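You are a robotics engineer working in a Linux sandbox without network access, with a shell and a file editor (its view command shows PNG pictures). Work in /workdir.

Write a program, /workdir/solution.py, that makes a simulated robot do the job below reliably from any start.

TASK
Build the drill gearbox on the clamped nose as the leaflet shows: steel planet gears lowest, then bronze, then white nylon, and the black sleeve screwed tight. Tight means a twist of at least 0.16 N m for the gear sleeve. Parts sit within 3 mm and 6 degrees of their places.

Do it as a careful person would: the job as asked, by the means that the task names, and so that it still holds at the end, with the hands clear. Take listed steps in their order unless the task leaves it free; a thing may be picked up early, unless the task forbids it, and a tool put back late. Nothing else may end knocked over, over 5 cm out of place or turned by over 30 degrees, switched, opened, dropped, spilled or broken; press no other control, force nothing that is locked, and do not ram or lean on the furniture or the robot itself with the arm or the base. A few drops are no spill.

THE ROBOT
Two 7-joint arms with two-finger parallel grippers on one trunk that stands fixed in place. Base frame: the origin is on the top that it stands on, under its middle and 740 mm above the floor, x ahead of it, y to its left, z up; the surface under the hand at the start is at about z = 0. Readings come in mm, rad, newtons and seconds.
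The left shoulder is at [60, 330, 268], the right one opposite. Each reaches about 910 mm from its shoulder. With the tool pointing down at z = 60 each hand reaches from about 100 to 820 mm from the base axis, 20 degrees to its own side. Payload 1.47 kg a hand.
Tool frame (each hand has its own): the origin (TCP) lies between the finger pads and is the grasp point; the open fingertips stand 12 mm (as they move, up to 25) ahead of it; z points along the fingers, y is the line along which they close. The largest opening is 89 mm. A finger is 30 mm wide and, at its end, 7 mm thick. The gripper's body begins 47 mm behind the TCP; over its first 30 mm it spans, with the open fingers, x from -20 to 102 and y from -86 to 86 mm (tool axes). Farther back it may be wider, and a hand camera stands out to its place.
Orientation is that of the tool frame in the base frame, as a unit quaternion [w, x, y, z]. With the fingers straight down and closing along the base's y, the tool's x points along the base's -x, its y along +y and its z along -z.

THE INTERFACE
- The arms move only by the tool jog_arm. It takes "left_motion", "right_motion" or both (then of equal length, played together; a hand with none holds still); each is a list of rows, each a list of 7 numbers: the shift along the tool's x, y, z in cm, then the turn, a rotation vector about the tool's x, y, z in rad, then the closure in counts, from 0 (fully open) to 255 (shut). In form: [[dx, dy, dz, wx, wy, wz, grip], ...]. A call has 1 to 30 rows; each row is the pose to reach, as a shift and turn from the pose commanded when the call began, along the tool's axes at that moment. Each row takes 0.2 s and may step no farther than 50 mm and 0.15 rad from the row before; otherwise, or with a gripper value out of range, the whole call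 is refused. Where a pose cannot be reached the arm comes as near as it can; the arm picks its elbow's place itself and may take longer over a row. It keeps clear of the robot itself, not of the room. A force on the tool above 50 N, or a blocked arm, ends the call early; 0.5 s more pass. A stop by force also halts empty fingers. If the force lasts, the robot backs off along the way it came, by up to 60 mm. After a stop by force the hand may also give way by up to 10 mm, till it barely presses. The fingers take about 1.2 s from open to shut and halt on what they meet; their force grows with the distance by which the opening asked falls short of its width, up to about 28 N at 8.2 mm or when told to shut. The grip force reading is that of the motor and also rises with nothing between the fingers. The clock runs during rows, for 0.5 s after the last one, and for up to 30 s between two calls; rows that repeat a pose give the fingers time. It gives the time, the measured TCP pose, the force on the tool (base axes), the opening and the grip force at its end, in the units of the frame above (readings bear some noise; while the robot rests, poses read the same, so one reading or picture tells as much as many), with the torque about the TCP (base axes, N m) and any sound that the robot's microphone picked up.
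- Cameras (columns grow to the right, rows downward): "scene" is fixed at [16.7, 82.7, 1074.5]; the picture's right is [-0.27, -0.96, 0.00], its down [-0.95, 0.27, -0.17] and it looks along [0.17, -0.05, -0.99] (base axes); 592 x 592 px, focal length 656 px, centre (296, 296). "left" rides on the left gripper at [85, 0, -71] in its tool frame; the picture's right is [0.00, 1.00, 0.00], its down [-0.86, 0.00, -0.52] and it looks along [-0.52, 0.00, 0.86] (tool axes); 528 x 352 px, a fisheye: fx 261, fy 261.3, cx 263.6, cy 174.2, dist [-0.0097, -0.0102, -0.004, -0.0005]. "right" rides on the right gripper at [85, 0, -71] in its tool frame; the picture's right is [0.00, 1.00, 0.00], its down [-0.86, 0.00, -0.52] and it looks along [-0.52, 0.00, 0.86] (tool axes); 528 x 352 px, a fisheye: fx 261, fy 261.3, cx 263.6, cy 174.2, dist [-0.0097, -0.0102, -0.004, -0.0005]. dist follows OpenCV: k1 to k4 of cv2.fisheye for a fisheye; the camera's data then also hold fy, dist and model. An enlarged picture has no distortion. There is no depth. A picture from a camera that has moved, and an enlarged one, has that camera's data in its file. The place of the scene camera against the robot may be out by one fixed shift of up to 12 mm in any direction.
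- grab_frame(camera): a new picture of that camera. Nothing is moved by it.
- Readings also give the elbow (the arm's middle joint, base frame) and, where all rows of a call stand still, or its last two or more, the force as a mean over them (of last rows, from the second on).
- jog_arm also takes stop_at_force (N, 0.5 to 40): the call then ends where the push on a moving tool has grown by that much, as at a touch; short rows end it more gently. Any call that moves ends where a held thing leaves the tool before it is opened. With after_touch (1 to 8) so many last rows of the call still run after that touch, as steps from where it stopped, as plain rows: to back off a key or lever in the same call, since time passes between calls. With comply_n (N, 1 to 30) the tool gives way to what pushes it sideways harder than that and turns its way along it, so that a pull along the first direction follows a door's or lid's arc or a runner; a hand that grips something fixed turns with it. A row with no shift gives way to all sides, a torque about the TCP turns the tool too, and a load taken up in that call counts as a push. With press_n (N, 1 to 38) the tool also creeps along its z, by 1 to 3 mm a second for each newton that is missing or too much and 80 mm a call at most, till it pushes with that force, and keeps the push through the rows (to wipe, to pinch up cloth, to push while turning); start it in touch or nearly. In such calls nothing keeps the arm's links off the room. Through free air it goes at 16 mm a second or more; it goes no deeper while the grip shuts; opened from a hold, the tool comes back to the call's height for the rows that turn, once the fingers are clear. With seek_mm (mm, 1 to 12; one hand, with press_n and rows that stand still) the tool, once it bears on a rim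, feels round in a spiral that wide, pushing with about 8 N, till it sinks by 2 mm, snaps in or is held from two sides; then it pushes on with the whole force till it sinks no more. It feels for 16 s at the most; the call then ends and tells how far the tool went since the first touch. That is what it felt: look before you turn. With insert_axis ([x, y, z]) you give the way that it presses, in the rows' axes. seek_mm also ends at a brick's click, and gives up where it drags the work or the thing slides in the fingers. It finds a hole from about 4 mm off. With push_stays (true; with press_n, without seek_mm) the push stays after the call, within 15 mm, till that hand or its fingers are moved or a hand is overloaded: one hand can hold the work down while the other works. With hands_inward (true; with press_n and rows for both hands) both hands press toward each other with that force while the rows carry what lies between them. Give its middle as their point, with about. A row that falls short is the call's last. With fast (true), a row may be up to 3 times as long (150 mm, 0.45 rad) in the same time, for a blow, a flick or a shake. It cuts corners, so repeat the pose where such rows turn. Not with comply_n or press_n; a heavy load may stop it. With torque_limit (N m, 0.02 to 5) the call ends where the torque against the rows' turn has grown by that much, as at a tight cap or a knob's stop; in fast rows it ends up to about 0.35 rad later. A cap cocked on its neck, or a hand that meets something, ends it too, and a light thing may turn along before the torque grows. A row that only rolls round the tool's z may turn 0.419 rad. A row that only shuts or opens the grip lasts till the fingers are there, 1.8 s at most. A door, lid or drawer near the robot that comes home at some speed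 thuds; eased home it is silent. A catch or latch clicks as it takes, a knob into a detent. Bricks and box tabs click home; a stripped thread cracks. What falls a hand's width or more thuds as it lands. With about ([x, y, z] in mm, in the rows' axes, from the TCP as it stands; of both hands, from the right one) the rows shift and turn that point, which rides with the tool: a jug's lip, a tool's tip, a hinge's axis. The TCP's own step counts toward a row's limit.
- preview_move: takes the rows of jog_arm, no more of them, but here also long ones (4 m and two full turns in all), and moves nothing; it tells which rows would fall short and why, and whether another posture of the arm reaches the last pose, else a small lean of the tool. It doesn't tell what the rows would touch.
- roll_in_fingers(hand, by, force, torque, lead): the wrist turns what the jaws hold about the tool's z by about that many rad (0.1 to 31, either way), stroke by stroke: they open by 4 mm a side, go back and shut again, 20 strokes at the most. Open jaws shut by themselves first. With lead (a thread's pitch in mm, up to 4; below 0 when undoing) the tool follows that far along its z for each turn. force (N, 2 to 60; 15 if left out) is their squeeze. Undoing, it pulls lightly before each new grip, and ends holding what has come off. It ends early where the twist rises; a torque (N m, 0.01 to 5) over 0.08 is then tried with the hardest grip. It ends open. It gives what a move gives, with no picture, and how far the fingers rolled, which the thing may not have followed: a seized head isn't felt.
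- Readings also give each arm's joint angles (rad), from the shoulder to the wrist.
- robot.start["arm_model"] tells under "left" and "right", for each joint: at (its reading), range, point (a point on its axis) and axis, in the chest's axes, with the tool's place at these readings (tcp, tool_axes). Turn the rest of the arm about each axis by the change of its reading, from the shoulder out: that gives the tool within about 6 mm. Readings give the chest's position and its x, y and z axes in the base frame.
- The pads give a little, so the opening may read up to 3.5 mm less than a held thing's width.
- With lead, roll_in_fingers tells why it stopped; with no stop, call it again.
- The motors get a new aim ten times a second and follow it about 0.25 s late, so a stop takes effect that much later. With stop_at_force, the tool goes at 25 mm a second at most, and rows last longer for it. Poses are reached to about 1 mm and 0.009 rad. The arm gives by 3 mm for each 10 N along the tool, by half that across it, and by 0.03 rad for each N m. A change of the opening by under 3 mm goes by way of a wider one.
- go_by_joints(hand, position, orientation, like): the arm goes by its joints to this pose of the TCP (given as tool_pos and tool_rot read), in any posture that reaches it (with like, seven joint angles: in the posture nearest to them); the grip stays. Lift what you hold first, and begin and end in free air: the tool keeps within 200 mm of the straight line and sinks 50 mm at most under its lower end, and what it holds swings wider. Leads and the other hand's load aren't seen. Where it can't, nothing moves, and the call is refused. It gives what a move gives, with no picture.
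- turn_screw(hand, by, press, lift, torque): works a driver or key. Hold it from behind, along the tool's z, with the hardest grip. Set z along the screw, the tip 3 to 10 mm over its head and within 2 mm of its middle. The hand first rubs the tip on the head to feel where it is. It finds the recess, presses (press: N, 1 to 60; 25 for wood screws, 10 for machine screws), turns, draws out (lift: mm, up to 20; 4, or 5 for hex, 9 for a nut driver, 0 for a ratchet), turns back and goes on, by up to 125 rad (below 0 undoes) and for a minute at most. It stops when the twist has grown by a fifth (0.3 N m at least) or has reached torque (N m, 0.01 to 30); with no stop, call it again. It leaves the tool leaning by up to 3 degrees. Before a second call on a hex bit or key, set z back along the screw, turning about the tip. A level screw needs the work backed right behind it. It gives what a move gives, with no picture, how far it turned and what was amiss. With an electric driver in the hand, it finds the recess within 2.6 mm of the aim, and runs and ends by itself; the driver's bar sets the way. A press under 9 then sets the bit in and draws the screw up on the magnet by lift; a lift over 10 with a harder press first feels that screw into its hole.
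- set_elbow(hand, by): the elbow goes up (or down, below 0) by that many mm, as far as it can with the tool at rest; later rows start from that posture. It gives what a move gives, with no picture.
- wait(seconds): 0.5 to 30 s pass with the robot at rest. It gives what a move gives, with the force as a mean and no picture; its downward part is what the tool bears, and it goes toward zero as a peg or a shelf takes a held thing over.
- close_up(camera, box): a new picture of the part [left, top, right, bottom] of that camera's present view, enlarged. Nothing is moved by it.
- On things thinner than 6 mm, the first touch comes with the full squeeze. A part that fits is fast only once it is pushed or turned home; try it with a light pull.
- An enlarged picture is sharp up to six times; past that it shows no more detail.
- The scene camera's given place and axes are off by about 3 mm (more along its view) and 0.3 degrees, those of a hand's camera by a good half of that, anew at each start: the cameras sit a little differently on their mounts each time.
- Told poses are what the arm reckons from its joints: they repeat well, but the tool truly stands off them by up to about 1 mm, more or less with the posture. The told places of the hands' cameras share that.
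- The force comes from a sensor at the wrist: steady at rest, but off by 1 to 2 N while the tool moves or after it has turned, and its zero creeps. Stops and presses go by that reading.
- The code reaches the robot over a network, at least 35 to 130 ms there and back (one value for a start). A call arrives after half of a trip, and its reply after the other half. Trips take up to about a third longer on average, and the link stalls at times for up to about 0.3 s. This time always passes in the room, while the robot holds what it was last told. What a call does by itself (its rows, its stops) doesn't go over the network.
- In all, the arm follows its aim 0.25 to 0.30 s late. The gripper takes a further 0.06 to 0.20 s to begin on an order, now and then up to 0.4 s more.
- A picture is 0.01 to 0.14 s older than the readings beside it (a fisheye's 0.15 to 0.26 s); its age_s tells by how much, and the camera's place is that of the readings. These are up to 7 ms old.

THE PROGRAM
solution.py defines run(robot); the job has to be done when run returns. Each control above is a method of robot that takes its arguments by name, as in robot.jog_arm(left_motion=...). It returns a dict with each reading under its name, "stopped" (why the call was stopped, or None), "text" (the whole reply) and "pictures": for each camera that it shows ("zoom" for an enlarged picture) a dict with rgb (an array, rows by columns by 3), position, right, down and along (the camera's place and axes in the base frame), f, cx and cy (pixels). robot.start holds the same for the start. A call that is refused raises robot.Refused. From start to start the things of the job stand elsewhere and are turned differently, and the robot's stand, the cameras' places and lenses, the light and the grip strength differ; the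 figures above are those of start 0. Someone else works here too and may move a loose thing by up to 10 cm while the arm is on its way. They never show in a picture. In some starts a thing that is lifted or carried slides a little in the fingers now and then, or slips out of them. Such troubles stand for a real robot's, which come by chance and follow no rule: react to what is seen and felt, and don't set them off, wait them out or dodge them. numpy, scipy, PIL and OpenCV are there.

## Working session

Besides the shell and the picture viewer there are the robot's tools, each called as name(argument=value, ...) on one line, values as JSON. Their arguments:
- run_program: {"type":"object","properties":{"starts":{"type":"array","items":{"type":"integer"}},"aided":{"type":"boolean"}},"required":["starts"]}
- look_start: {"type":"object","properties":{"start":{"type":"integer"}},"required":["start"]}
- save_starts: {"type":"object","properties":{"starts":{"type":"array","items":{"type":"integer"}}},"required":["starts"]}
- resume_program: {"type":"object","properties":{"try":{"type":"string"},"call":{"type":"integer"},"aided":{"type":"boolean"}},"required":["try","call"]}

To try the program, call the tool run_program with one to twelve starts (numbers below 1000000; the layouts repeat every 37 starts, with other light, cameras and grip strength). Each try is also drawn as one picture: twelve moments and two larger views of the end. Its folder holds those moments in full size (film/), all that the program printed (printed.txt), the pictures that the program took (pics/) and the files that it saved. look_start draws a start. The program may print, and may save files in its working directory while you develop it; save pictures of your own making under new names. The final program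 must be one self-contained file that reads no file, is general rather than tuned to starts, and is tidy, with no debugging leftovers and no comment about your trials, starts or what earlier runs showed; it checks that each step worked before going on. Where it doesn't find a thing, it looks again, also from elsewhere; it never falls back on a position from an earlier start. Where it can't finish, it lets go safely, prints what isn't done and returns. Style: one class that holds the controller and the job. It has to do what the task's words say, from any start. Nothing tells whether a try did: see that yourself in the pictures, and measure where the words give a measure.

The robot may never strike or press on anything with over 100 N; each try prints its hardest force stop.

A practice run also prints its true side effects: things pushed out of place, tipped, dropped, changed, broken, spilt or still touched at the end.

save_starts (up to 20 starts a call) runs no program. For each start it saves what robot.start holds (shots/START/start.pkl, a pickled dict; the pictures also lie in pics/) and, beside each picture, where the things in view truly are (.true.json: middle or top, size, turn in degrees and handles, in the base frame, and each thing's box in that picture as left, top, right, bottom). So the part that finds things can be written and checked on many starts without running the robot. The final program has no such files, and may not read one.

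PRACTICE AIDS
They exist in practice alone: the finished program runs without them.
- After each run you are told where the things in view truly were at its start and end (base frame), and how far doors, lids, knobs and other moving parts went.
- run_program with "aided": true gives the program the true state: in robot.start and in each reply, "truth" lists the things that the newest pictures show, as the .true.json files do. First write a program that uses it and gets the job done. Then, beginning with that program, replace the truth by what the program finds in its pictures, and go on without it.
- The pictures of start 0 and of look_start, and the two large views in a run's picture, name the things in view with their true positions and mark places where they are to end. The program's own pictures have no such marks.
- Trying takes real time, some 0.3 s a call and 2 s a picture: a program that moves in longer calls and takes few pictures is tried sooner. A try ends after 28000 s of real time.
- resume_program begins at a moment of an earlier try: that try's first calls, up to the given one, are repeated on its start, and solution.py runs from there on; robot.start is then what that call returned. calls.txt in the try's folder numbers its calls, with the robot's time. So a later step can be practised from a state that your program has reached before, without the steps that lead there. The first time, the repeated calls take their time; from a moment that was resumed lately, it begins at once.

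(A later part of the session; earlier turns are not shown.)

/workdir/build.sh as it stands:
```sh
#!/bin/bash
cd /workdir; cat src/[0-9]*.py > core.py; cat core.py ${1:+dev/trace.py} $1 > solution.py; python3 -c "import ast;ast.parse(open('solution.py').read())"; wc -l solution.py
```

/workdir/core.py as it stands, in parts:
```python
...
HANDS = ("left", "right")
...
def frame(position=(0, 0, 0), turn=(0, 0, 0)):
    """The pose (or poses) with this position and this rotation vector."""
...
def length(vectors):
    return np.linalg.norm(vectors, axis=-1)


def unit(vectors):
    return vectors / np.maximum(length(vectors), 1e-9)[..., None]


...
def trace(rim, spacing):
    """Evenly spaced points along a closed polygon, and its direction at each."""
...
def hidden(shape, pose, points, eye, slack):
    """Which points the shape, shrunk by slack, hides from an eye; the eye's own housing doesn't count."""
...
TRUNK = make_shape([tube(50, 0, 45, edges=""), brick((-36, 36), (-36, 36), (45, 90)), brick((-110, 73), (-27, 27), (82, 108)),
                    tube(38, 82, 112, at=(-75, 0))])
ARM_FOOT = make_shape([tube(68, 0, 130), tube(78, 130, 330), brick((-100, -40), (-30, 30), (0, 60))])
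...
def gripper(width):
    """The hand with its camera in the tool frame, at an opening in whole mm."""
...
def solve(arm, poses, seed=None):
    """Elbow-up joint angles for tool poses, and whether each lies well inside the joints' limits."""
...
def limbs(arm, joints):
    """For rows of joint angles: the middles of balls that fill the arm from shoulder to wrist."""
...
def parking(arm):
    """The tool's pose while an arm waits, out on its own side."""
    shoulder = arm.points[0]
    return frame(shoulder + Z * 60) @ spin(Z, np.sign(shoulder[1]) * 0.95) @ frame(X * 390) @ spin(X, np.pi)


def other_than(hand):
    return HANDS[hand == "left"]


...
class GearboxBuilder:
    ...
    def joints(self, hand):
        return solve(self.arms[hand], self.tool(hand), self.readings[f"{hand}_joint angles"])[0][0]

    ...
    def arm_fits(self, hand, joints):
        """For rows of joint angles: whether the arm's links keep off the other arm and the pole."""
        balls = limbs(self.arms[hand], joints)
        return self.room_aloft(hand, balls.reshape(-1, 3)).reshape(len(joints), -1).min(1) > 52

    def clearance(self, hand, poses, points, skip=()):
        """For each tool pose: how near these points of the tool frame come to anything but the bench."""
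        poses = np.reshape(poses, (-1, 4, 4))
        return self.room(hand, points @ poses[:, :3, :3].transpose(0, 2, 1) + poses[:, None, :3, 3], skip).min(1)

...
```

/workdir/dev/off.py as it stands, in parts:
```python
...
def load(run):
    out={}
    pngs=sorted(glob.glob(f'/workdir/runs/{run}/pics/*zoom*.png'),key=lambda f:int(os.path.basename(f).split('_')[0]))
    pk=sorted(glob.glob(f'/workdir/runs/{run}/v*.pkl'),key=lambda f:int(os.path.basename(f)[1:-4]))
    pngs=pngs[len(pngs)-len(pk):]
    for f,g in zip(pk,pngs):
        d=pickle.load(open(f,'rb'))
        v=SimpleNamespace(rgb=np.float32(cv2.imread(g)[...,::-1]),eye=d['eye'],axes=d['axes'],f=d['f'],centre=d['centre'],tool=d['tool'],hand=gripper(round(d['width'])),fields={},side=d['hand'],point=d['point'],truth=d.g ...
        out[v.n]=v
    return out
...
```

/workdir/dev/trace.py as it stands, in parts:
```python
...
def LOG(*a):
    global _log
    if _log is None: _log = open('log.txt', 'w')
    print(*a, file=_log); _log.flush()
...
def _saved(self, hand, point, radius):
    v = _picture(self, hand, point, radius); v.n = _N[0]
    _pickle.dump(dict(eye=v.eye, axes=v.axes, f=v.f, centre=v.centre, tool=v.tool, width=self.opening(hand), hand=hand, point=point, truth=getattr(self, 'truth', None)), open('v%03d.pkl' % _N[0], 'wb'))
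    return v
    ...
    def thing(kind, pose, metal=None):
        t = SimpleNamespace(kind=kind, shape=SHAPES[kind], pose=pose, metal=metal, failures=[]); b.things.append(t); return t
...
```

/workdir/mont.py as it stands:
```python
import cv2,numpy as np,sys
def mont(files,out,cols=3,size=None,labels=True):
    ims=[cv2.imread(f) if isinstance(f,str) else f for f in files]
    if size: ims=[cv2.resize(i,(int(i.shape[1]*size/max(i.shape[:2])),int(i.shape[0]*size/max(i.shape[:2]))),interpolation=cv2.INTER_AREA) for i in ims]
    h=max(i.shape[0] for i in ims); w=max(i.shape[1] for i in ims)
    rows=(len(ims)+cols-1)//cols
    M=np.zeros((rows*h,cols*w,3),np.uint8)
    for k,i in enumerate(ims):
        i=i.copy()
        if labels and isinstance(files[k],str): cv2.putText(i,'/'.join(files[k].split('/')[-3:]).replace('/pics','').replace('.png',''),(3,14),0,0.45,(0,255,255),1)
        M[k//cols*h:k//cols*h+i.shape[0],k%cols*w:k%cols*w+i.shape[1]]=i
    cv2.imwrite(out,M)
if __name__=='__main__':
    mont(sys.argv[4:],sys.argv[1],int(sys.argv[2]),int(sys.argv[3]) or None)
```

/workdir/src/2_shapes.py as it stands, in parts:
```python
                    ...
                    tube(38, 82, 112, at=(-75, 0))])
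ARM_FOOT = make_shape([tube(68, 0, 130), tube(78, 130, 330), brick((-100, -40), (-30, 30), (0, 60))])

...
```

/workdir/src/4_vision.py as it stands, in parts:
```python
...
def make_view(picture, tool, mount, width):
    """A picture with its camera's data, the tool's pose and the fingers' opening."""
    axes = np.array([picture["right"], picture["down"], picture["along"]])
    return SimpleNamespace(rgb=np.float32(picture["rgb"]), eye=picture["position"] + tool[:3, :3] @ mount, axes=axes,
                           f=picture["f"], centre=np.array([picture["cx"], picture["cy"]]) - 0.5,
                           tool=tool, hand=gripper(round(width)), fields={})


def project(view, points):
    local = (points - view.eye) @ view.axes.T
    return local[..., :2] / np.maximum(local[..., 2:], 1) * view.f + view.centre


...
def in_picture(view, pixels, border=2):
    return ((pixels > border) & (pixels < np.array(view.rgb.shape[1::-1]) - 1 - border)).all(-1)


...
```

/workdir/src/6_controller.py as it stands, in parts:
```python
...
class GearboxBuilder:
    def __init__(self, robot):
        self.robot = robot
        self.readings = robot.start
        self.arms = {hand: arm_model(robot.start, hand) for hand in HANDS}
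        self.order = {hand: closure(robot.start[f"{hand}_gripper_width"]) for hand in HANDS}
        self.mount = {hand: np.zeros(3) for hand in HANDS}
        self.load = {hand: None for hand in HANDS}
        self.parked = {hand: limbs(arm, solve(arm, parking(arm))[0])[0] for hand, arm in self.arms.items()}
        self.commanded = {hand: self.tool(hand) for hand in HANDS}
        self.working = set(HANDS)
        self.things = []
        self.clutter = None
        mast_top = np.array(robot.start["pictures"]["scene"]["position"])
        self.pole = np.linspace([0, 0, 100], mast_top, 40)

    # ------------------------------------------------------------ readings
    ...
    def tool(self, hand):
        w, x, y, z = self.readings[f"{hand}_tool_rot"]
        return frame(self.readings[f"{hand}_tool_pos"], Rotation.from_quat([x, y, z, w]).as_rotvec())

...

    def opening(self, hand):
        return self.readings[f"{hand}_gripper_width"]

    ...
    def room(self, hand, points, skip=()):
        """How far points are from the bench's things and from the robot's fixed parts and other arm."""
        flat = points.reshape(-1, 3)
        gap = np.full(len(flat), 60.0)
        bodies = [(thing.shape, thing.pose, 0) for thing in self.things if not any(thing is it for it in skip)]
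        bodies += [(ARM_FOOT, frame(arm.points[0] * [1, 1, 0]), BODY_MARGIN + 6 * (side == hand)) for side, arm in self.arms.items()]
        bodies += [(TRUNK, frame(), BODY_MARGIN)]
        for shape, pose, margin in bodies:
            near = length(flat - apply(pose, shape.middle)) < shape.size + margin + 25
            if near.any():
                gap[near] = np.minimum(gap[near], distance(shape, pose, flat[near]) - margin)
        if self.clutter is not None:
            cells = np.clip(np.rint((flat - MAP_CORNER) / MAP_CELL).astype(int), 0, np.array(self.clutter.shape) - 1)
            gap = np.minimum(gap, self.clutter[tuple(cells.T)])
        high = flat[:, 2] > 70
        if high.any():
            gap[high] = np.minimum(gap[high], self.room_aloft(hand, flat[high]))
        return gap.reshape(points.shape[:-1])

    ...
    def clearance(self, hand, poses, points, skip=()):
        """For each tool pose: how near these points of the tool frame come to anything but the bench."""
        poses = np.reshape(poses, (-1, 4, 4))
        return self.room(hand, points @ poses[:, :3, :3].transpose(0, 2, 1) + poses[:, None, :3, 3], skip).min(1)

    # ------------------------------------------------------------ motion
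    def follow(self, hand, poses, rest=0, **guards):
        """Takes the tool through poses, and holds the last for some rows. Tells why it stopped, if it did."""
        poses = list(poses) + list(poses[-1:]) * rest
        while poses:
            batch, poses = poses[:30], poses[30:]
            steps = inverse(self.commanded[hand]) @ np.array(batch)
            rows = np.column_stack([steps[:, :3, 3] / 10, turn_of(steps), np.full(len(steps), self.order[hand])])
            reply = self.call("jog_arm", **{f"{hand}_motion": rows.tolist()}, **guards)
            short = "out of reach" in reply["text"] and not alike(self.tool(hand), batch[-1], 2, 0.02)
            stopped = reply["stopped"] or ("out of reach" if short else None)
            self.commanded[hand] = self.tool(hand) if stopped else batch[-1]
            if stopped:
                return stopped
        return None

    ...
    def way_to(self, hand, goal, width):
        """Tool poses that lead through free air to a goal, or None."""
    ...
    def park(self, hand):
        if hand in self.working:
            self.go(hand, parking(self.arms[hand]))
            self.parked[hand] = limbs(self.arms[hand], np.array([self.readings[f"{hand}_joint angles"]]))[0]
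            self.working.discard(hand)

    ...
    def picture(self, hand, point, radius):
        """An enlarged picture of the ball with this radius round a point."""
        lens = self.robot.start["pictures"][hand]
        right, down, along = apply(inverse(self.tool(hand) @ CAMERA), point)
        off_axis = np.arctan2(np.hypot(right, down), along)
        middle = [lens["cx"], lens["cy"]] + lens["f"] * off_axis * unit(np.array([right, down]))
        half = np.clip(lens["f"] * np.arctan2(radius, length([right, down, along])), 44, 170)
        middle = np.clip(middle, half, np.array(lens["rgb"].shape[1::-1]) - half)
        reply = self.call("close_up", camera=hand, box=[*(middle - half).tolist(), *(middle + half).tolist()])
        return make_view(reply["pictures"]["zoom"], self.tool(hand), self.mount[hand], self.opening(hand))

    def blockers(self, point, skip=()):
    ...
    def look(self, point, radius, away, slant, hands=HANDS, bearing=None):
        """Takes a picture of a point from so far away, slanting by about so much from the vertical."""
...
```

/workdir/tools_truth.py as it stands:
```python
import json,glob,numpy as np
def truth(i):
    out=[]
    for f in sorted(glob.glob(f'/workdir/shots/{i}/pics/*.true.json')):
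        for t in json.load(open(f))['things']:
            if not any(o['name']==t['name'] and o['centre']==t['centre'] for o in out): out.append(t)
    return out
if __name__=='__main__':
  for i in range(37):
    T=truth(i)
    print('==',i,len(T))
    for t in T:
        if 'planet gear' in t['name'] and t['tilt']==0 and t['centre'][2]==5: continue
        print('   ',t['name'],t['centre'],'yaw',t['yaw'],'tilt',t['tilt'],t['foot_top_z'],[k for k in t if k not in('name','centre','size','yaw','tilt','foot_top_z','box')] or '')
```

```bash
cd /workdir && cat > dev/st.py <<'E'
import pickle,cv2,numpy as np,sys
for i in (17,26,9,13):
    d=pickle.load(open(f'/workdir/runs/027_start{i}/scene.pkl','rb'))
    t=d['tiles']; im=np.vstack([np.hstack([t[r*3+c]['rgb'] for c in range(3)]) for r in range(3)])
    cv2.imwrite(f'/tmp/st{i}.png',cv2.resize(im[...,::-1],None,fx=.75,fy=.75,interpolation=cv2.INTER_AREA))
    print(i,d['whole']['position'],d['whole']['f'],t[0]['f'],[(round(x['cx'],1),round(x['cy'],1)) for x in t[:4]])
E
python3 dev/st.py
```

```text
17 [-17.6 -77.8 986. ] 783.0 2352.9 [(889.5, 889.5), (297.5, 889.5), (-294.5, 889.5), (889.5, 297.5)]
26 [-38.6 -88.  943.7] 744.5 2237.4 [(889.5, 889.5), (297.5, 889.5), (-294.5, 889.5), (889.5, 297.5)]
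9 [ -48.2   36.5 1087.4] 548.1 1647.1 [(889.5, 889.5), (297.5, 889.5), (-294.5, 889.5), (889.5, 297.5)]
13 [-231.5  376.8  823.7] 806.4 2423.2 [(889.5, 889.5), (297.5, 889.5), (-294.5, 889.5), (889.5, 297.5)]
```

View /tmp/st17.png

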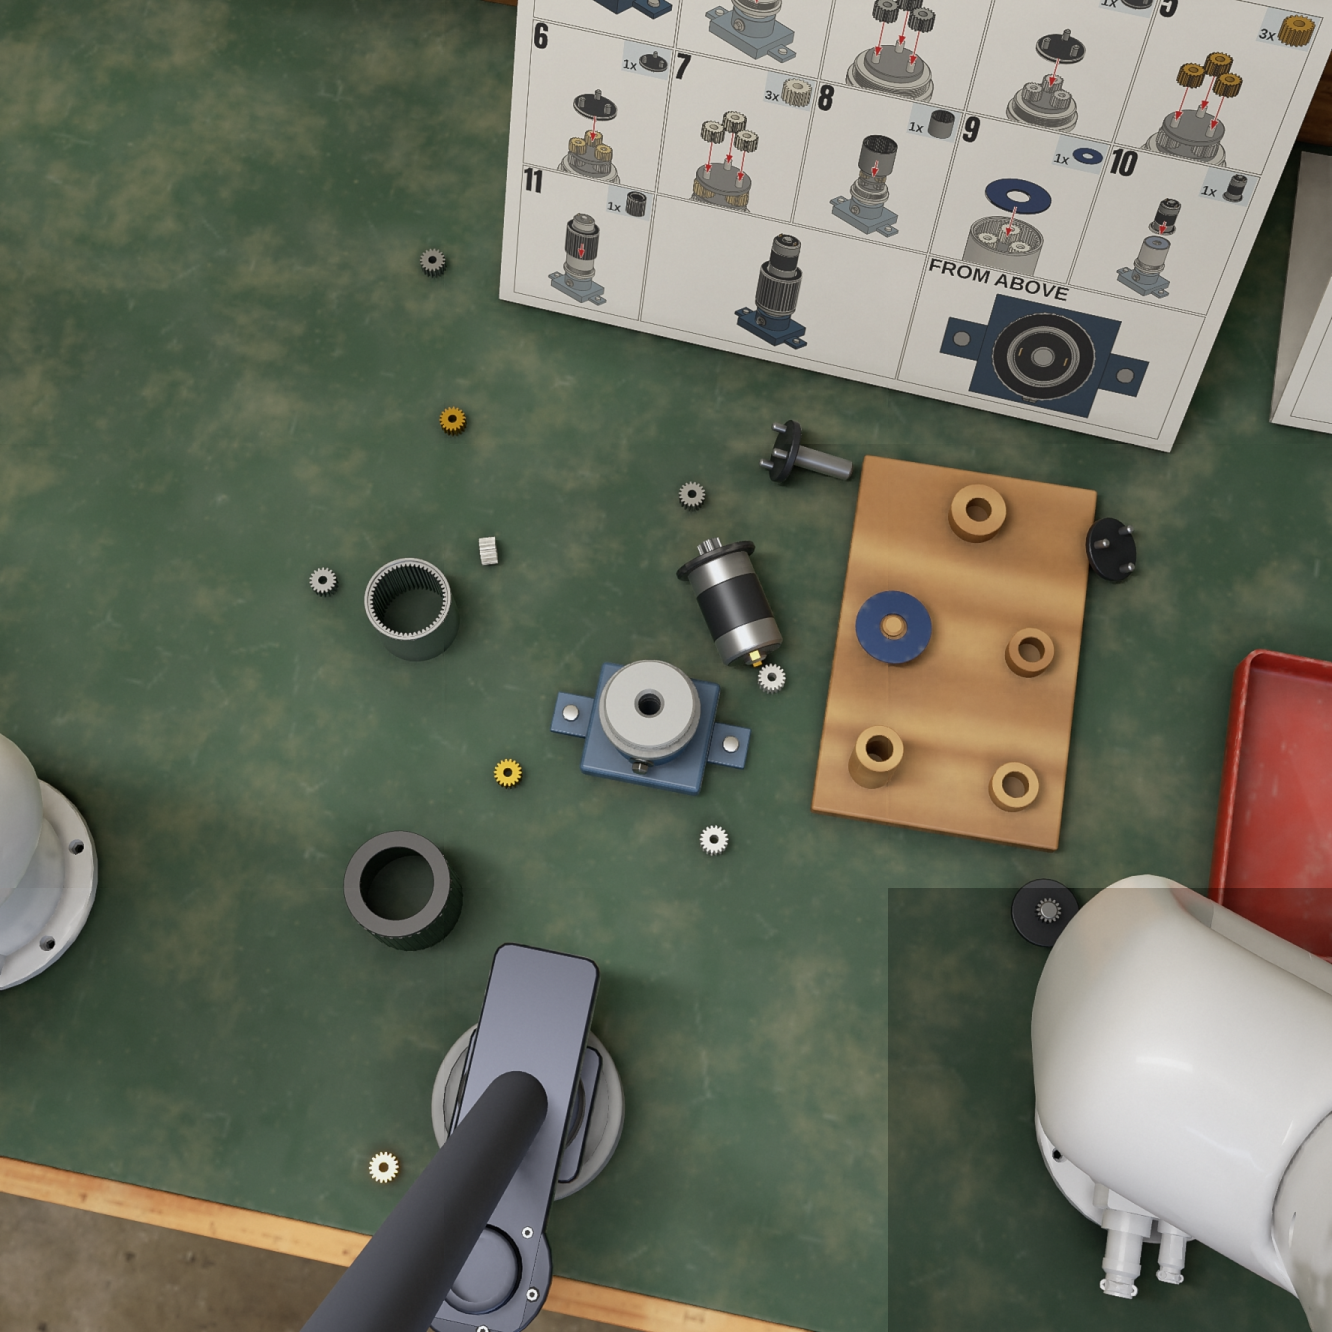

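```bash
cd /workdir
python3 - <<'E'
from tools_truth import truth
for i in range(37):
    T=truth(i); o=[]
    for t in T:
        z0={'output spindle':27,'planet carrier':11,'ring gear':22,'thrust washer':27,'drill motor':38,'gear sleeve':29}.get(t['name'],5)
        if t['tilt']>3 or abs(t['centre'][2]-z0)>1: o.append('%s z%d t%d'%(t['name'].split()[-1][:5] if 'planet gear' not in t['name'] else t['name'][:5],t['centre'][2],t['tilt']))
    w=[t for t in T if 'washer' in t['name']]
    print(i,len(T),w[0]['centre'][:2] if w else None,'; '.join(o))
E
```

```text
0 16 [276.0, -169.0] carri z11 t32
1 16 [306.0, -293.0] carri z19 t0; carri z11 t32
2 16 [264.0, -275.0] carri z11 t31; motor z21 t96
3 16 [263.0, -88.0] spind z36 t0
4 16 [318.0, -122.0] carri z23 t32
5 16 [295.0, -193.0] carri z23 t0
6 16 [270.0, -155.0] 
7 16 [264.0, -71.0] spind z14 t72
8 16 [240.0, -174.0] 
9 16 [268.0, -184.0] spind z13 t72; motor z27 t82
10 16 [277.0, -75.0] spind z14 t72
11 16 [292.0, -280.0] carri z11 t10
12 16 [310.0, -187.0] motor z50 t0
13 16 [325.0, -213.0] motor z35 t57
14 16 [290.0, -382.0] carri z23 t0
15 16 [263.0, 46.0] carri z11 t32; motor z22 t96
16 16 [300.0, -170.0] spind z13 t72
17 16 [301.0, -145.0] spind z13 t72; carri z11 t32; carri z11 t180; nylon z7 t90; motor z22 t96
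18 16 [248.0, -141.0] carri z11 t32
19 16 [208.0, -65.0] motor z21 t96
20 16 [266.0, -243.0] carri z11 t9; motor z21 t96
21 16 [264.0, -173.0] carri z11 t16; motor z29 t80
22 16 [270.0, -155.0] motor z21 t96
23 16 [277.0, -176.0] carri z11 t18; motor z21 t96
24 16 [313.0, -133.0] carri z11 t11; carri z11 t19
25 16 [309.0, -58.0] carri z11 t32; motor z22 t96
26 16 [313.0, -182.0] carri z11 t180
27 16 [283.0, -68.0] spind z39 t0; carri z11 t32
28 16 [284.0, -120.0] spind z13 t72; motor z22 t96
29 16 [274.0, -183.0] 
30 16 [288.0, -336.0] 
31 16 [276.0, -156.0] 
32 16 [167.0, -83.0] carri z11 t32
33 16 [270.0, -55.0] carri z11 t32
34 16 [249.0, -180.0] carri z23 t32
35 16 [270.0, -155.0] 
36 16 [291.0, -169.0] spind z13 t72; motor z21 t96
```

```bash
cd /workdir && python3 - <<'E'
import re
def sub(f,a,b,n=1):
    s=open(f).read(); assert a in s,(f,a); open(f,'w').write(s.replace(a,b,n))
c='src/6_controller.py'
sub(c,'''        self.parked = {hand: limbs(arm, solve(arm, parking(arm))[0])[0] for hand, arm in self.arms.items()}
''','''        self.parked = {hand: self.links(hand) for hand in HANDS}
''')
sub(c,'''        self.clutter = None
''','''        self.floor = 0
''')
sub(c,'''    def opening(self, hand):''','''    def links(self, hand):
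        return limbs(self.arms[hand], np.array([self.readings[f"{hand}_joint angles"]]))[0]

    def opening(self, hand):''')
sub(c,'''        if self.clutter is not None:
            cells = np.clip(np.rint((flat - MAP_CORNER) / MAP_CELL).astype(int), 0, np.array(self.clutter.shape) - 1)
            gap = np.minimum(gap, self.clutter[tuple(cells.T)])
''','')
sub(c,'''        return self.room(hand, points @ poses[:, :3, :3].transpose(0, 2, 1) + poses[:, None, :3, 3], skip).min(1)
''','''        points = points @ poses[:, :3, :3].transpose(0, 2, 1) + poses[:, None, :3, 3]
        gaps = self.room(hand, points, skip).min(1)
        return np.minimum(gaps, points[..., 2].min(1) - self.floor) if self.floor else gaps
''')
sub(c,'''            self.parked[hand] = limbs(self.arms[hand], np.array([self.readings[f"{hand}_joint angles"]]))[0]
''','''            self.parked[hand] = self.links(hand)
''')
sub(c,'''            self.commanded[hand] = self.tool(hand) if stopped else batch[-1]
''','''            self.commanded[hand] = self.tool(hand) if stopped else batch[-1]
''')
sub(c,'''        return make_view(reply["pictures"]["zoom"], self.tool(hand), self.mount[hand], self.opening(hand))
''','''        view = make_view(reply["pictures"]["zoom"], self.tool(hand), self.mount[hand], self.opening(hand))
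        view.links = np.vstack([self.links(hand)[:-12], self.links(other_than(hand))])
        return view

    def shows(self, view, points, things=()):
        """Which points a view shows, with neither the robot nor these things before them."""
        seen = in_picture(view, project(view, points), 8)
        bodies = [(view.hand, view.tool), (TRUNK, frame()), *((thing.shape, thing.pose) for thing in things)]
        for shape, pose in bodies + [(ARM_FOOT, frame(arm.points[0] * [1, 1, 0])) for arm in self.arms.values()]:
            seen[seen] = ~hidden(shape, pose, points[seen], view.eye, -4)
        for balls, radius in ((view.links, 65), (self.pole, 26)):
            rays = unit(points[seen] - view.eye)
            along = np.maximum(rays @ (balls - view.eye).T, 0)
            seen[seen] = (length(balls - view.eye) ** 2 - along ** 2).min(1) > radius ** 2
        return seen
''')
sub('dev/trace.py','''width=self.opening(hand), hand=hand,''','''width=self.opening(hand), hand=hand, links=v.links,''')
sub('dev/off.py','''width=d['width'])''','''width=d['width'],links=d.get('links'))''')
E
cat > src/8_survey.py <<'E'
    # ------------------------------------------------------------ surveying the bench

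    def sweep(self, wanted, radius, away, slant, least):
        """Pictures that show the wanted cells of the bench, but for patches of fewer than least."""
        wanted, views = wanted.copy(), []
        for _ in range(3):
            for spot in sorted(cover(wanted, 0.76 * radius, least), key=lambda spot: spot[1]):
                near = wanted & (length(BENCH - spot) < 0.76 * radius)
                view = self.look(spot, radius, away, slant) if near.sum() >= least else None
                if view:
                    views.append(view)
                    near = wanted & (length(BENCH - spot) < radius)
                    wanted[near] = ~self.shows(view, BENCH[near])
        return views

    def open_bench(self):
        """The cells of the bench on which a part may lie."""
        cells = (np.abs(BENCH[..., 0] - 220) < 290) & (np.abs(BENCH[..., 1]) < 576)
        cells[cells] = self.room("left", BENCH[cells] + Z * 5) > 0
        return cells

E
cat >> src/4_vision.py <<'E'
# ---------------------------------------------------------------- maps of the bench

CELL = 4
BENCH = np.stack(np.meshgrid(np.arange(-160.0, 720, CELL), np.arange(-720.0, 720, CELL), 0, indexing="ij"), -1)[:, :, 0]


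def cover(wanted, reach, least):
    """The middles of patches of the bench that take in its wanted cells, but for those with fewer than least."""
    wanted, spots, side = wanted.copy(), [], 2 * round(reach / CELL) + 1
    while True:
        counts = cv2.boxFilter(np.float32(wanted), -1, (side, side), normalize=False, borderType=cv2.BORDER_CONSTANT)
        if counts.max() < least:
            return spots
        patch = wanted & (np.abs(BENCH - BENCH.reshape(-1, 3)[counts.argmax()]).max(-1) <= side * CELL / 2)
        cells = BENCH[patch]
        spots.append(cells[length(cells - (cells.min(0) + cells.max(0)) / 2).argmin()])
        wanted &= ~patch


E
./build.sh
cat > dev/t3.py <<'E'
from off import *
for i in range(37):
    st=pickle.load(open(f'/workdir/shots/{i}/start.pkl','rb'))
    b=GearboxBuilder(SimpleNamespace(start=st)); b.floor=250
    t=time.time()
    w={h:b.way_to(h,parking(b.arms[h]),0) for h in HANDS}
    print(i,{h:(np.round(b.tool(h)[:3,3]).tolist(),None if w[h] is None else len(w[h])) for h in HANDS},'%.1f'%(time.time()-t)) if None in w.values() or i<3 or min(b.tool(h)[2,3] for h in HANDS)<250 else 0
print([np.round(s[:2]).tolist() for s in cover(b.open_bench(),0.76*190,60)])
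E
cd dev && python3 t3.py
```

```text
1073 solution.py
0 {'left': ([356.0, 533.0, 371.0], 20), 'right': ([462.0, 28.0, 287.0], 36)} 0.1
1 {'left': ([454.0, 91.0, 274.0], 37), 'right': ([386.0, -255.0, 313.0], 36)} 0.1
2 {'left': ([390.0, 38.0, 307.0], 36), 'right': ([422.0, -291.0, 278.0], 36)} 0.1
4 {'left': ([422.0, 349.0, 265.0], None), 'right': ([463.0, 22.0, 265.0], 37)} 2.2
28 {'left': ([435.0, 328.0, 282.0], None), 'right': ([320.0, -26.0, 367.0], 36)} 2.0
36 {'left': ([408.0, 219.0, 330.0], None), 'right': ([379.0, -97.0, 353.0], 36)} 1.8
[[204.0, -108.0], [280.0, -428.0], [288.0, 184.0], [364.0, 428.0], [72.0, 428.0], [364.0, -136.0], [36.0, 136.0], [32.0, -428.0], [56.0, -148.0], [468.0, -428.0], [436.0, 144.0]]
```

```bash
cd /workdir && python3 - <<'E'
s=open('src/4_vision.py').read()
a=s.index('def cover(')
s=s[:a]+'''def cover(wanted, reach, least):
    """The middles of patches of the bench that take in its wanted cells, but for those with fewer than least."""
    wanted, spots, side = wanted.copy(), [], 2 * round(reach / CELL) + 1

    def around(cell):
        return np.abs(BENCH - cell).max(-1) < side * CELL / 2

    while wanted.any():
        counts = cv2.boxFilter(np.float32(wanted), -1, (side, side), normalize=False, borderType=cv2.BORDER_CONSTANT)
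        first = around(BENCH[wanted][BENCH[wanted][:, 1].argmin()])
        patch = wanted & around(BENCH[first][counts[first].argmax()])
        cells = BENCH[patch]
        if len(cells) >= least:
            spots.append(cells[length(cells - (cells.min(0) + cells.max(0)) / 2).argmin()])
        wanted &= ~patch
    return spots


'''
open('src/4_vision.py','w').write(s)
s=open('src/8_survey.py').read()
s=s.replace('sorted(cover(wanted, 0.76 * radius, least), key=lambda spot: spot[1])','cover(wanted, 0.76 * radius, least)')
open('src/8_survey.py','w').write(s)
E
./build.sh
cat > dev/t3.py <<'E'
from off import *
for i in (4,28,36):
    st=pickle.load(open(f'/workdir/shots/{i}/start.pkl','rb'))
    b=GearboxBuilder(SimpleNamespace(start=st)); b.floor=250
    h='left'; q=b.joints(h); print(i,q,np.array(st['left_joint angles']),solve(b.arms[h],parking(b.arms[h])),b.arms[h].limits.T, b.arm_fits(h,q[None]),b.clearance(h,[b.tool(h),parking(b.arms[h])],gripper(89).coarse), st['pictures']['scene']['position'])
    print(b.arm_fits(h,solve(b.arms[h],parking(b.arms[h]))[0]), cdist(b.links(h),b.pole).min(), cdist(b.links(h),b.links('right')).min())
print([np.round(s[:2]).tolist() for s in cover(b.open_bench(),0.76*190,60)])
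E
cd dev && python3 t3.py
```

```text
1078 solution.py
4 [ 1.3  -0.9  -0.98  2.26 -0.71  1.52 -2.54] [ 1.3  -0.9  -0.98  2.25 -0.71  1.51 -2.54] (array([[-0.95, -0.3 ,  0.  ,  2.06,  0.  ,  1.38, -0.  ]]), array([ True])) [[-3.05 -2.02 -3.05 -0.05 -3.05 -1.66 -3.05]
 [ 3.05  2.06  3.05  3.16  3.05  3.11  3.05]] [ True] [ 3.1 60. ] [-102.4  593.   777.9]
[False] 127.50874657741267 330.3333739793134
28 [ 1.03 -0.57 -0.83  2.22 -0.42  1.35 -2.75] [ 1.03 -0.57 -0.83  2.22 -0.42  1.35 -2.75] (array([[-0.95, -0.3 ,  0.  ,  2.06,  0.  ,  1.38, -0.  ]]), array([ True])) [[-3.05 -2.02 -3.05 -0.05 -3.05 -1.66 -3.05]
 [ 3.05  2.06  3.05  3.16  3.05  3.11  3.05]] [ True] [20.17 60.  ] [-49.2 473.3 850.9]
[False] 160.2361376503179 372.41970574833925
36 [ 1.46 -0.67 -0.83  2.1  -0.47  1.54 -2.37] [ 1.46 -0.67 -0.83  2.1  -0.48  1.54 -2.37] (array([[-0.95, -0.3 ,  0.  ,  2.06,  0.  ,  1.38, -0.  ]]), array([ True])) [[-3.05 -2.02 -3.05 -0.05 -3.05 -1.66 -3.05]
 [ 3.05  2.06  3.05  3.16  3.05  3.11  3.05]] [ True] [60. 60.] [-104.1  508.8  851.6]
[False] 175.33657736462408 317.62496552461545
[[76.0, -428.0], [364.0, -428.0], [76.0, -136.0], [364.0, -136.0], [76.0, 156.0], [364.0, 156.0], [76.0, 436.0], [364.0, 436.0]]
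```

```bash
cd /workdir && python3 mont.py /tmp/m.png 3 440 shots/4/pics/000_scene.png shots/28/pics/000_scene.png shots/36/pics/000_scene.png && python3 - <<'E'
import pickle,numpy as np
for i in range(37):
    st=pickle.load(open(f'/workdir/shots/{i}/start.pkl','rb'))
    p=np.array(st['pictures']['scene']['position'])
    if abs(p[1])>250: print(i,p.round(),st['left_joint angles'][:3],st['left_elbow'],st['right_joint angles'][:3],st['right_elbow'])
E
```

```text
2 [-261.  338.  762.] [0.644, -0.133, 0.073] [68.1, 319.0, 564.9] [1.157, -0.63, -0.831] [38.0, -477.1, 525.9]
4 [-102.  593.  778.] [1.302, -0.901, -0.983] [45.9, 546.0, 472.9] [0.55, 0.199, 0.187] [146.9, -265.1, 544.9]
6 [-169.  387.  876.] [1.347, -0.923, -0.86] [51.9, 546.2, 471.9] [0.761, -0.229, -0.086] [52.0, -344.0, 564.9]
7 [-218. -315.  747.] [-1.925, -1.103, 0.803] [180.1, 112.9, 433.0] [0.791, 0.075, 0.066] [109.8, -274.9, 556.0]
10 [-272. -291.  668.] [-0.782, -0.588, 0.374] [-13.0, 230.9, 539.1] [0.504, 0.084, 0.15] [123.1, -286.1, 556.1]
11 [-178.  264.  846.] [1.072, -0.471, -0.417] [34.9, 418.9, 550.9] [1.456, -0.297, -0.878] [94.0, -388.1, 557.8]
12 [  1. 255. 980.] [1.0, -0.902, -0.552] [-26.1, 515.0, 484.9] [0.524, 0.178, 0.202] [144.1, -270.0, 546.8]
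13 [-232.  377.  824.] [0.932, -0.552, -0.73] [16.0, 447.0, 537.9] [0.787, -0.255, -0.122] [47.9, -351.0, 565.2]
14 [-106.  264.  838.] [0.424, 0.103, 0.241] [128.0, 285.1, 554.0] [-1.04, -0.456, 0.482] [37.2, -243.0, 552.2]
15 [-190. -333.  789.] [-0.932, -0.291, 0.478] [55.9, 283.8, 562.0] [0.525, 0.187, 0.211] [145.1, -268.1, 545.8]
21 [-345.  410.  733.] [0.942, -0.784, -0.557] [-21.0, 488.1, 507.0] [0.457, 0.086, 0.197] [123.9, -286.9, 556.1]
23 [-313.  464.  712.] [1.443, -0.885, -0.735] [69.0, 534.9, 484.1] [0.4, -0.03, 0.072] [98.9, -310.1, 562.0]
24 [-348.  430.  713.] [1.401, -0.754, -0.859] [70.2, 510.0, 505.0] [0.782, -0.258, -0.119] [47.0, -351.0, 565.0]
27 [-313. -316.  848.] [-1.473, -0.377, 1.084] [97.9, 241.0, 549.9] [0.616, -0.176, 0.073] [57.8, -327.2, 566.0]
28 [-49. 473. 851.] [1.035, -0.567, -0.827] [28.0, 458.9, 534.0] [0.443, -0.278, 0.353] [23.0, -327.9, 563.0]
30 [-222.  337.  650.] [0.866, -0.065, 0.103] [77.1, 301.0, 564.1] [-1.185, -0.386, 0.67] [62.8, -251.0, 555.0]
31 [-142. -403.  879.] [1.068, -0.447, -0.396] [37.9, 411.9, 553.1] [1.312, -0.716, -0.784] [54.1, -497.9, 512.9]
34 [-224.  346.  846.] [0.604, -0.517, -0.29] [-14.7, 400.1, 548.1] [1.454, -0.33, -0.876] [93.0, -397.2, 555.9]
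36 [-104.  509.  852.] [1.463, -0.67, -0.827] [81.9, 487.0, 520.0] [0.803, -0.283, -0.147] [44.1, -358.1, 563.9]
```

View /tmp/m.png

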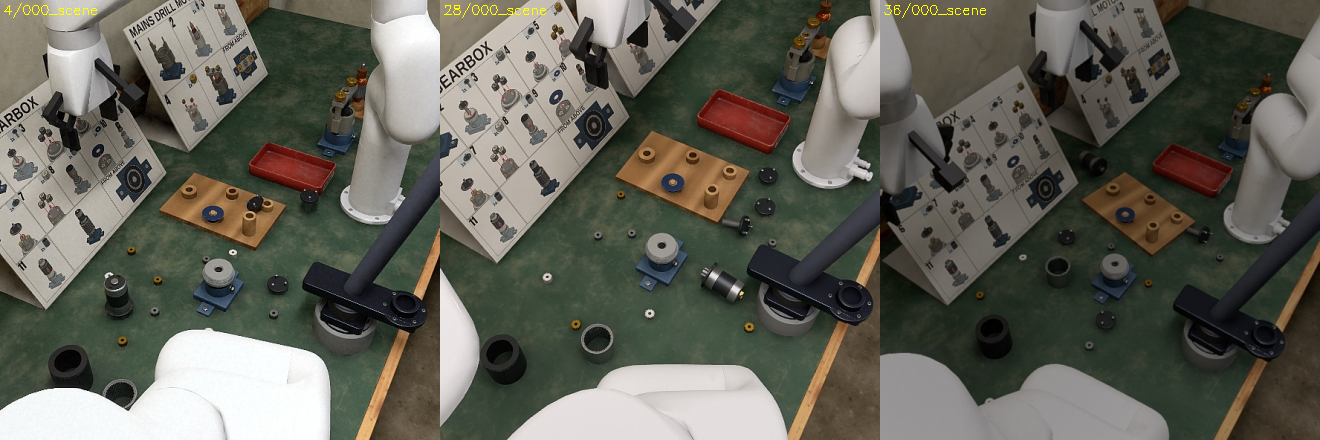

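```bash
cd /workdir && cat > dev/t4.py <<'E'
from off import *
L={0:((350,410),(460,592)),17:((229,489),(175.5,592)),4:((508.6,376.7),(592,239.5)),28:((511,354),(592,250)),36:((471,392),(592,228))}
P=[]
for i,(a,b) in L.items():
    p=pickle.load(open(f'/workdir/shots/{i}/start.pkl','rb'))['pictures']['scene']
    A=np.array([p['right'],p['down'],p['along']]); r=[np.array([(u-p['cx'])/p['f'],(v-p['cy'])/p['f'],1])@A for u,v in (a,b)]
    n=unit(np.cross(*r)); P.append((n,n@np.array(p['position'])))
N=np.array([n for n,_ in P]); d=np.array([x for _,x in P])
for z in (100,300,500,700):
    s=np.linalg.lstsq(N[:,:2],d-N[:,2]*z,rcond=None)[0]; print(z,s,N[:,:2]@s+N[:,2]*z-d)
E
cd dev; python3 t4.py
```

```text
100 [-9.77  6.49] [  1.3    0.47 -12.61 -12.46  24.81]
300 [-45.73   3.58] [ -6.06   6.81 -13.07  -5.35  21.86]
500 [-81.68   0.66] [-13.41  13.16 -13.54   1.75  18.91]
700 [-117.64   -2.25] [-20.77  19.5  -14.     8.86  15.96]
```

```bash
cd /workdir && cat > dev/t4.py <<'E'
from off import *
ims=[]
for i in (0,17,4,36,7,31,21,9):
    p=pickle.load(open(f'/workdir/shots/{i}/start.pkl','rb'))['pictures']['scene']
    A=np.array([p['right'],p['down'],p['along']]); im=np.uint8(255*(p['rgb'][...,::-1]/255)**.7).copy()
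    for col,top in (((0,0,255),(0,0,700)),((0,255,255),(-118,0,700))):
        X_=np.linspace((-5,0,100),top,25); l=(X_-p['position'])@A.T; l=l[l[:,2]>50]; px=l[:,:2]/l[:,2:]*p['f']+[p['cx'],p['cy']]
        for q in px: cv2.circle(im,(int(q[0]),int(q[1])),2,col,-1)
    ims.append(im)
mont(ims,'/tmp/m.png',4,400)
E
cd dev; python3 t4.py
```

```text
(no output)
```

View /tmp/m.png

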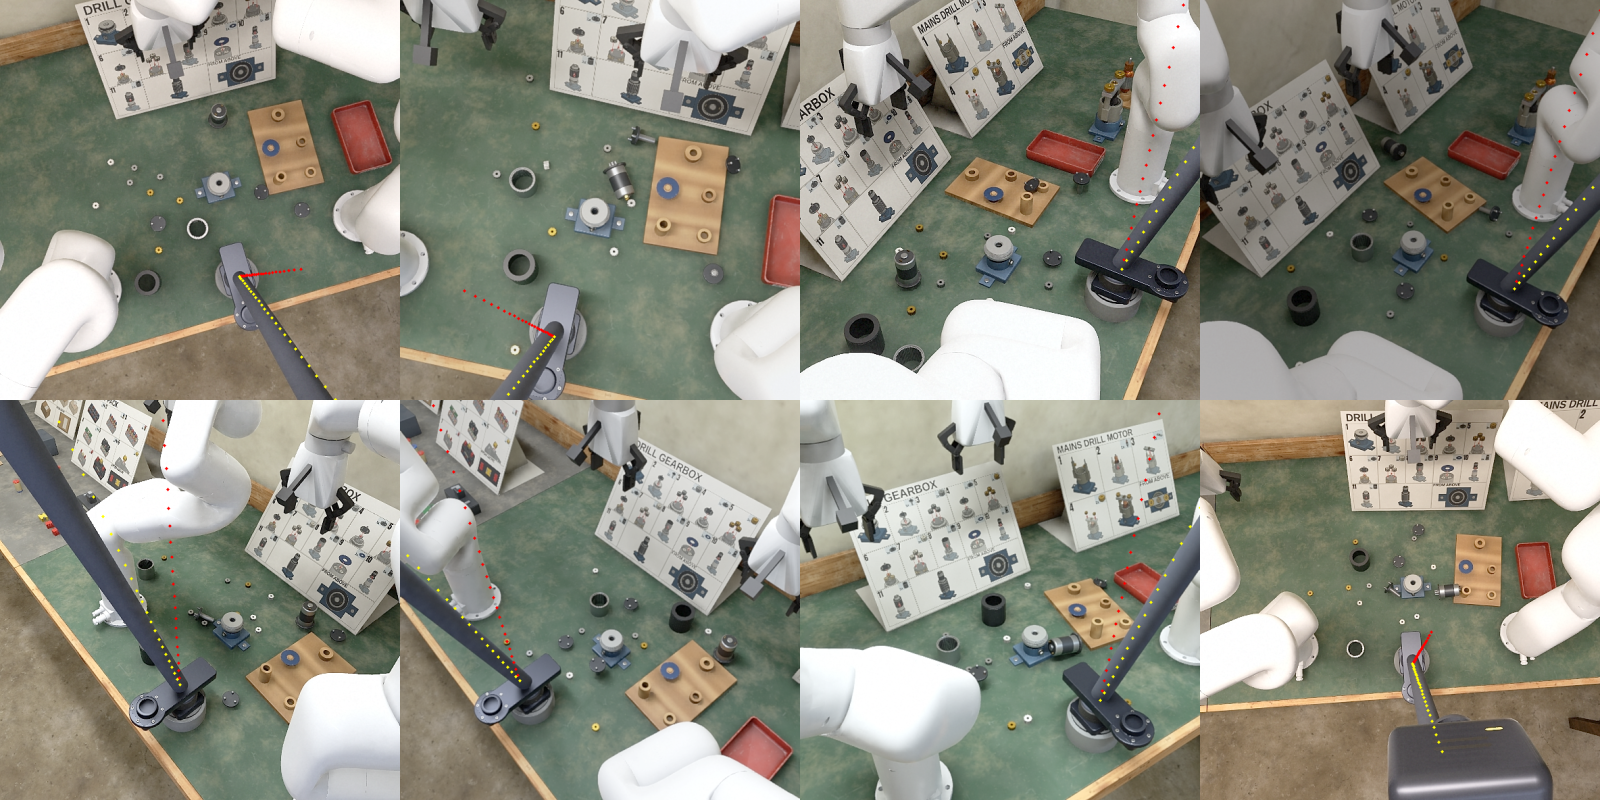

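```bash
cd /workdir && python3 - <<'E'
def sub(f,a,b,n=1):
    s=open(f).read(); assert a in s,(f,a); open(f,'w').write(s.replace(a,b,n))
c='src/6_controller.py'
sub(c,'''        mast_top = np.array(robot.start["pictures"]["scene"]["position"])
        self.pole = np.linspace([0, 0, 100], mast_top, 40)
''','')
s=open(c).read().replace('self.pole','POLE'); open(c,'w').write(s)
sub('src/2_shapes.py','ARM_FOOT =','POLE = np.linspace([-5, 0, 100], [-135, 0, 700], 30)\nARM_FOOT =')
E
cat > dev/e14.py <<'E'
def run(robot):
    b=GearboxBuilder(robot); b.floor=250
    for h in sorted(HANDS,key=lambda h:b.way_to(h,parking(b.arms[h]),0) is None): b.park(h)
    t=_time.time()
    views=b.sweep(b.open_bench(),190,400,0,60)
    LOG(len(views),_time.time()-t,_spent)
E
./build.sh dev/e14.py
```

```text
1157 solution.py
```

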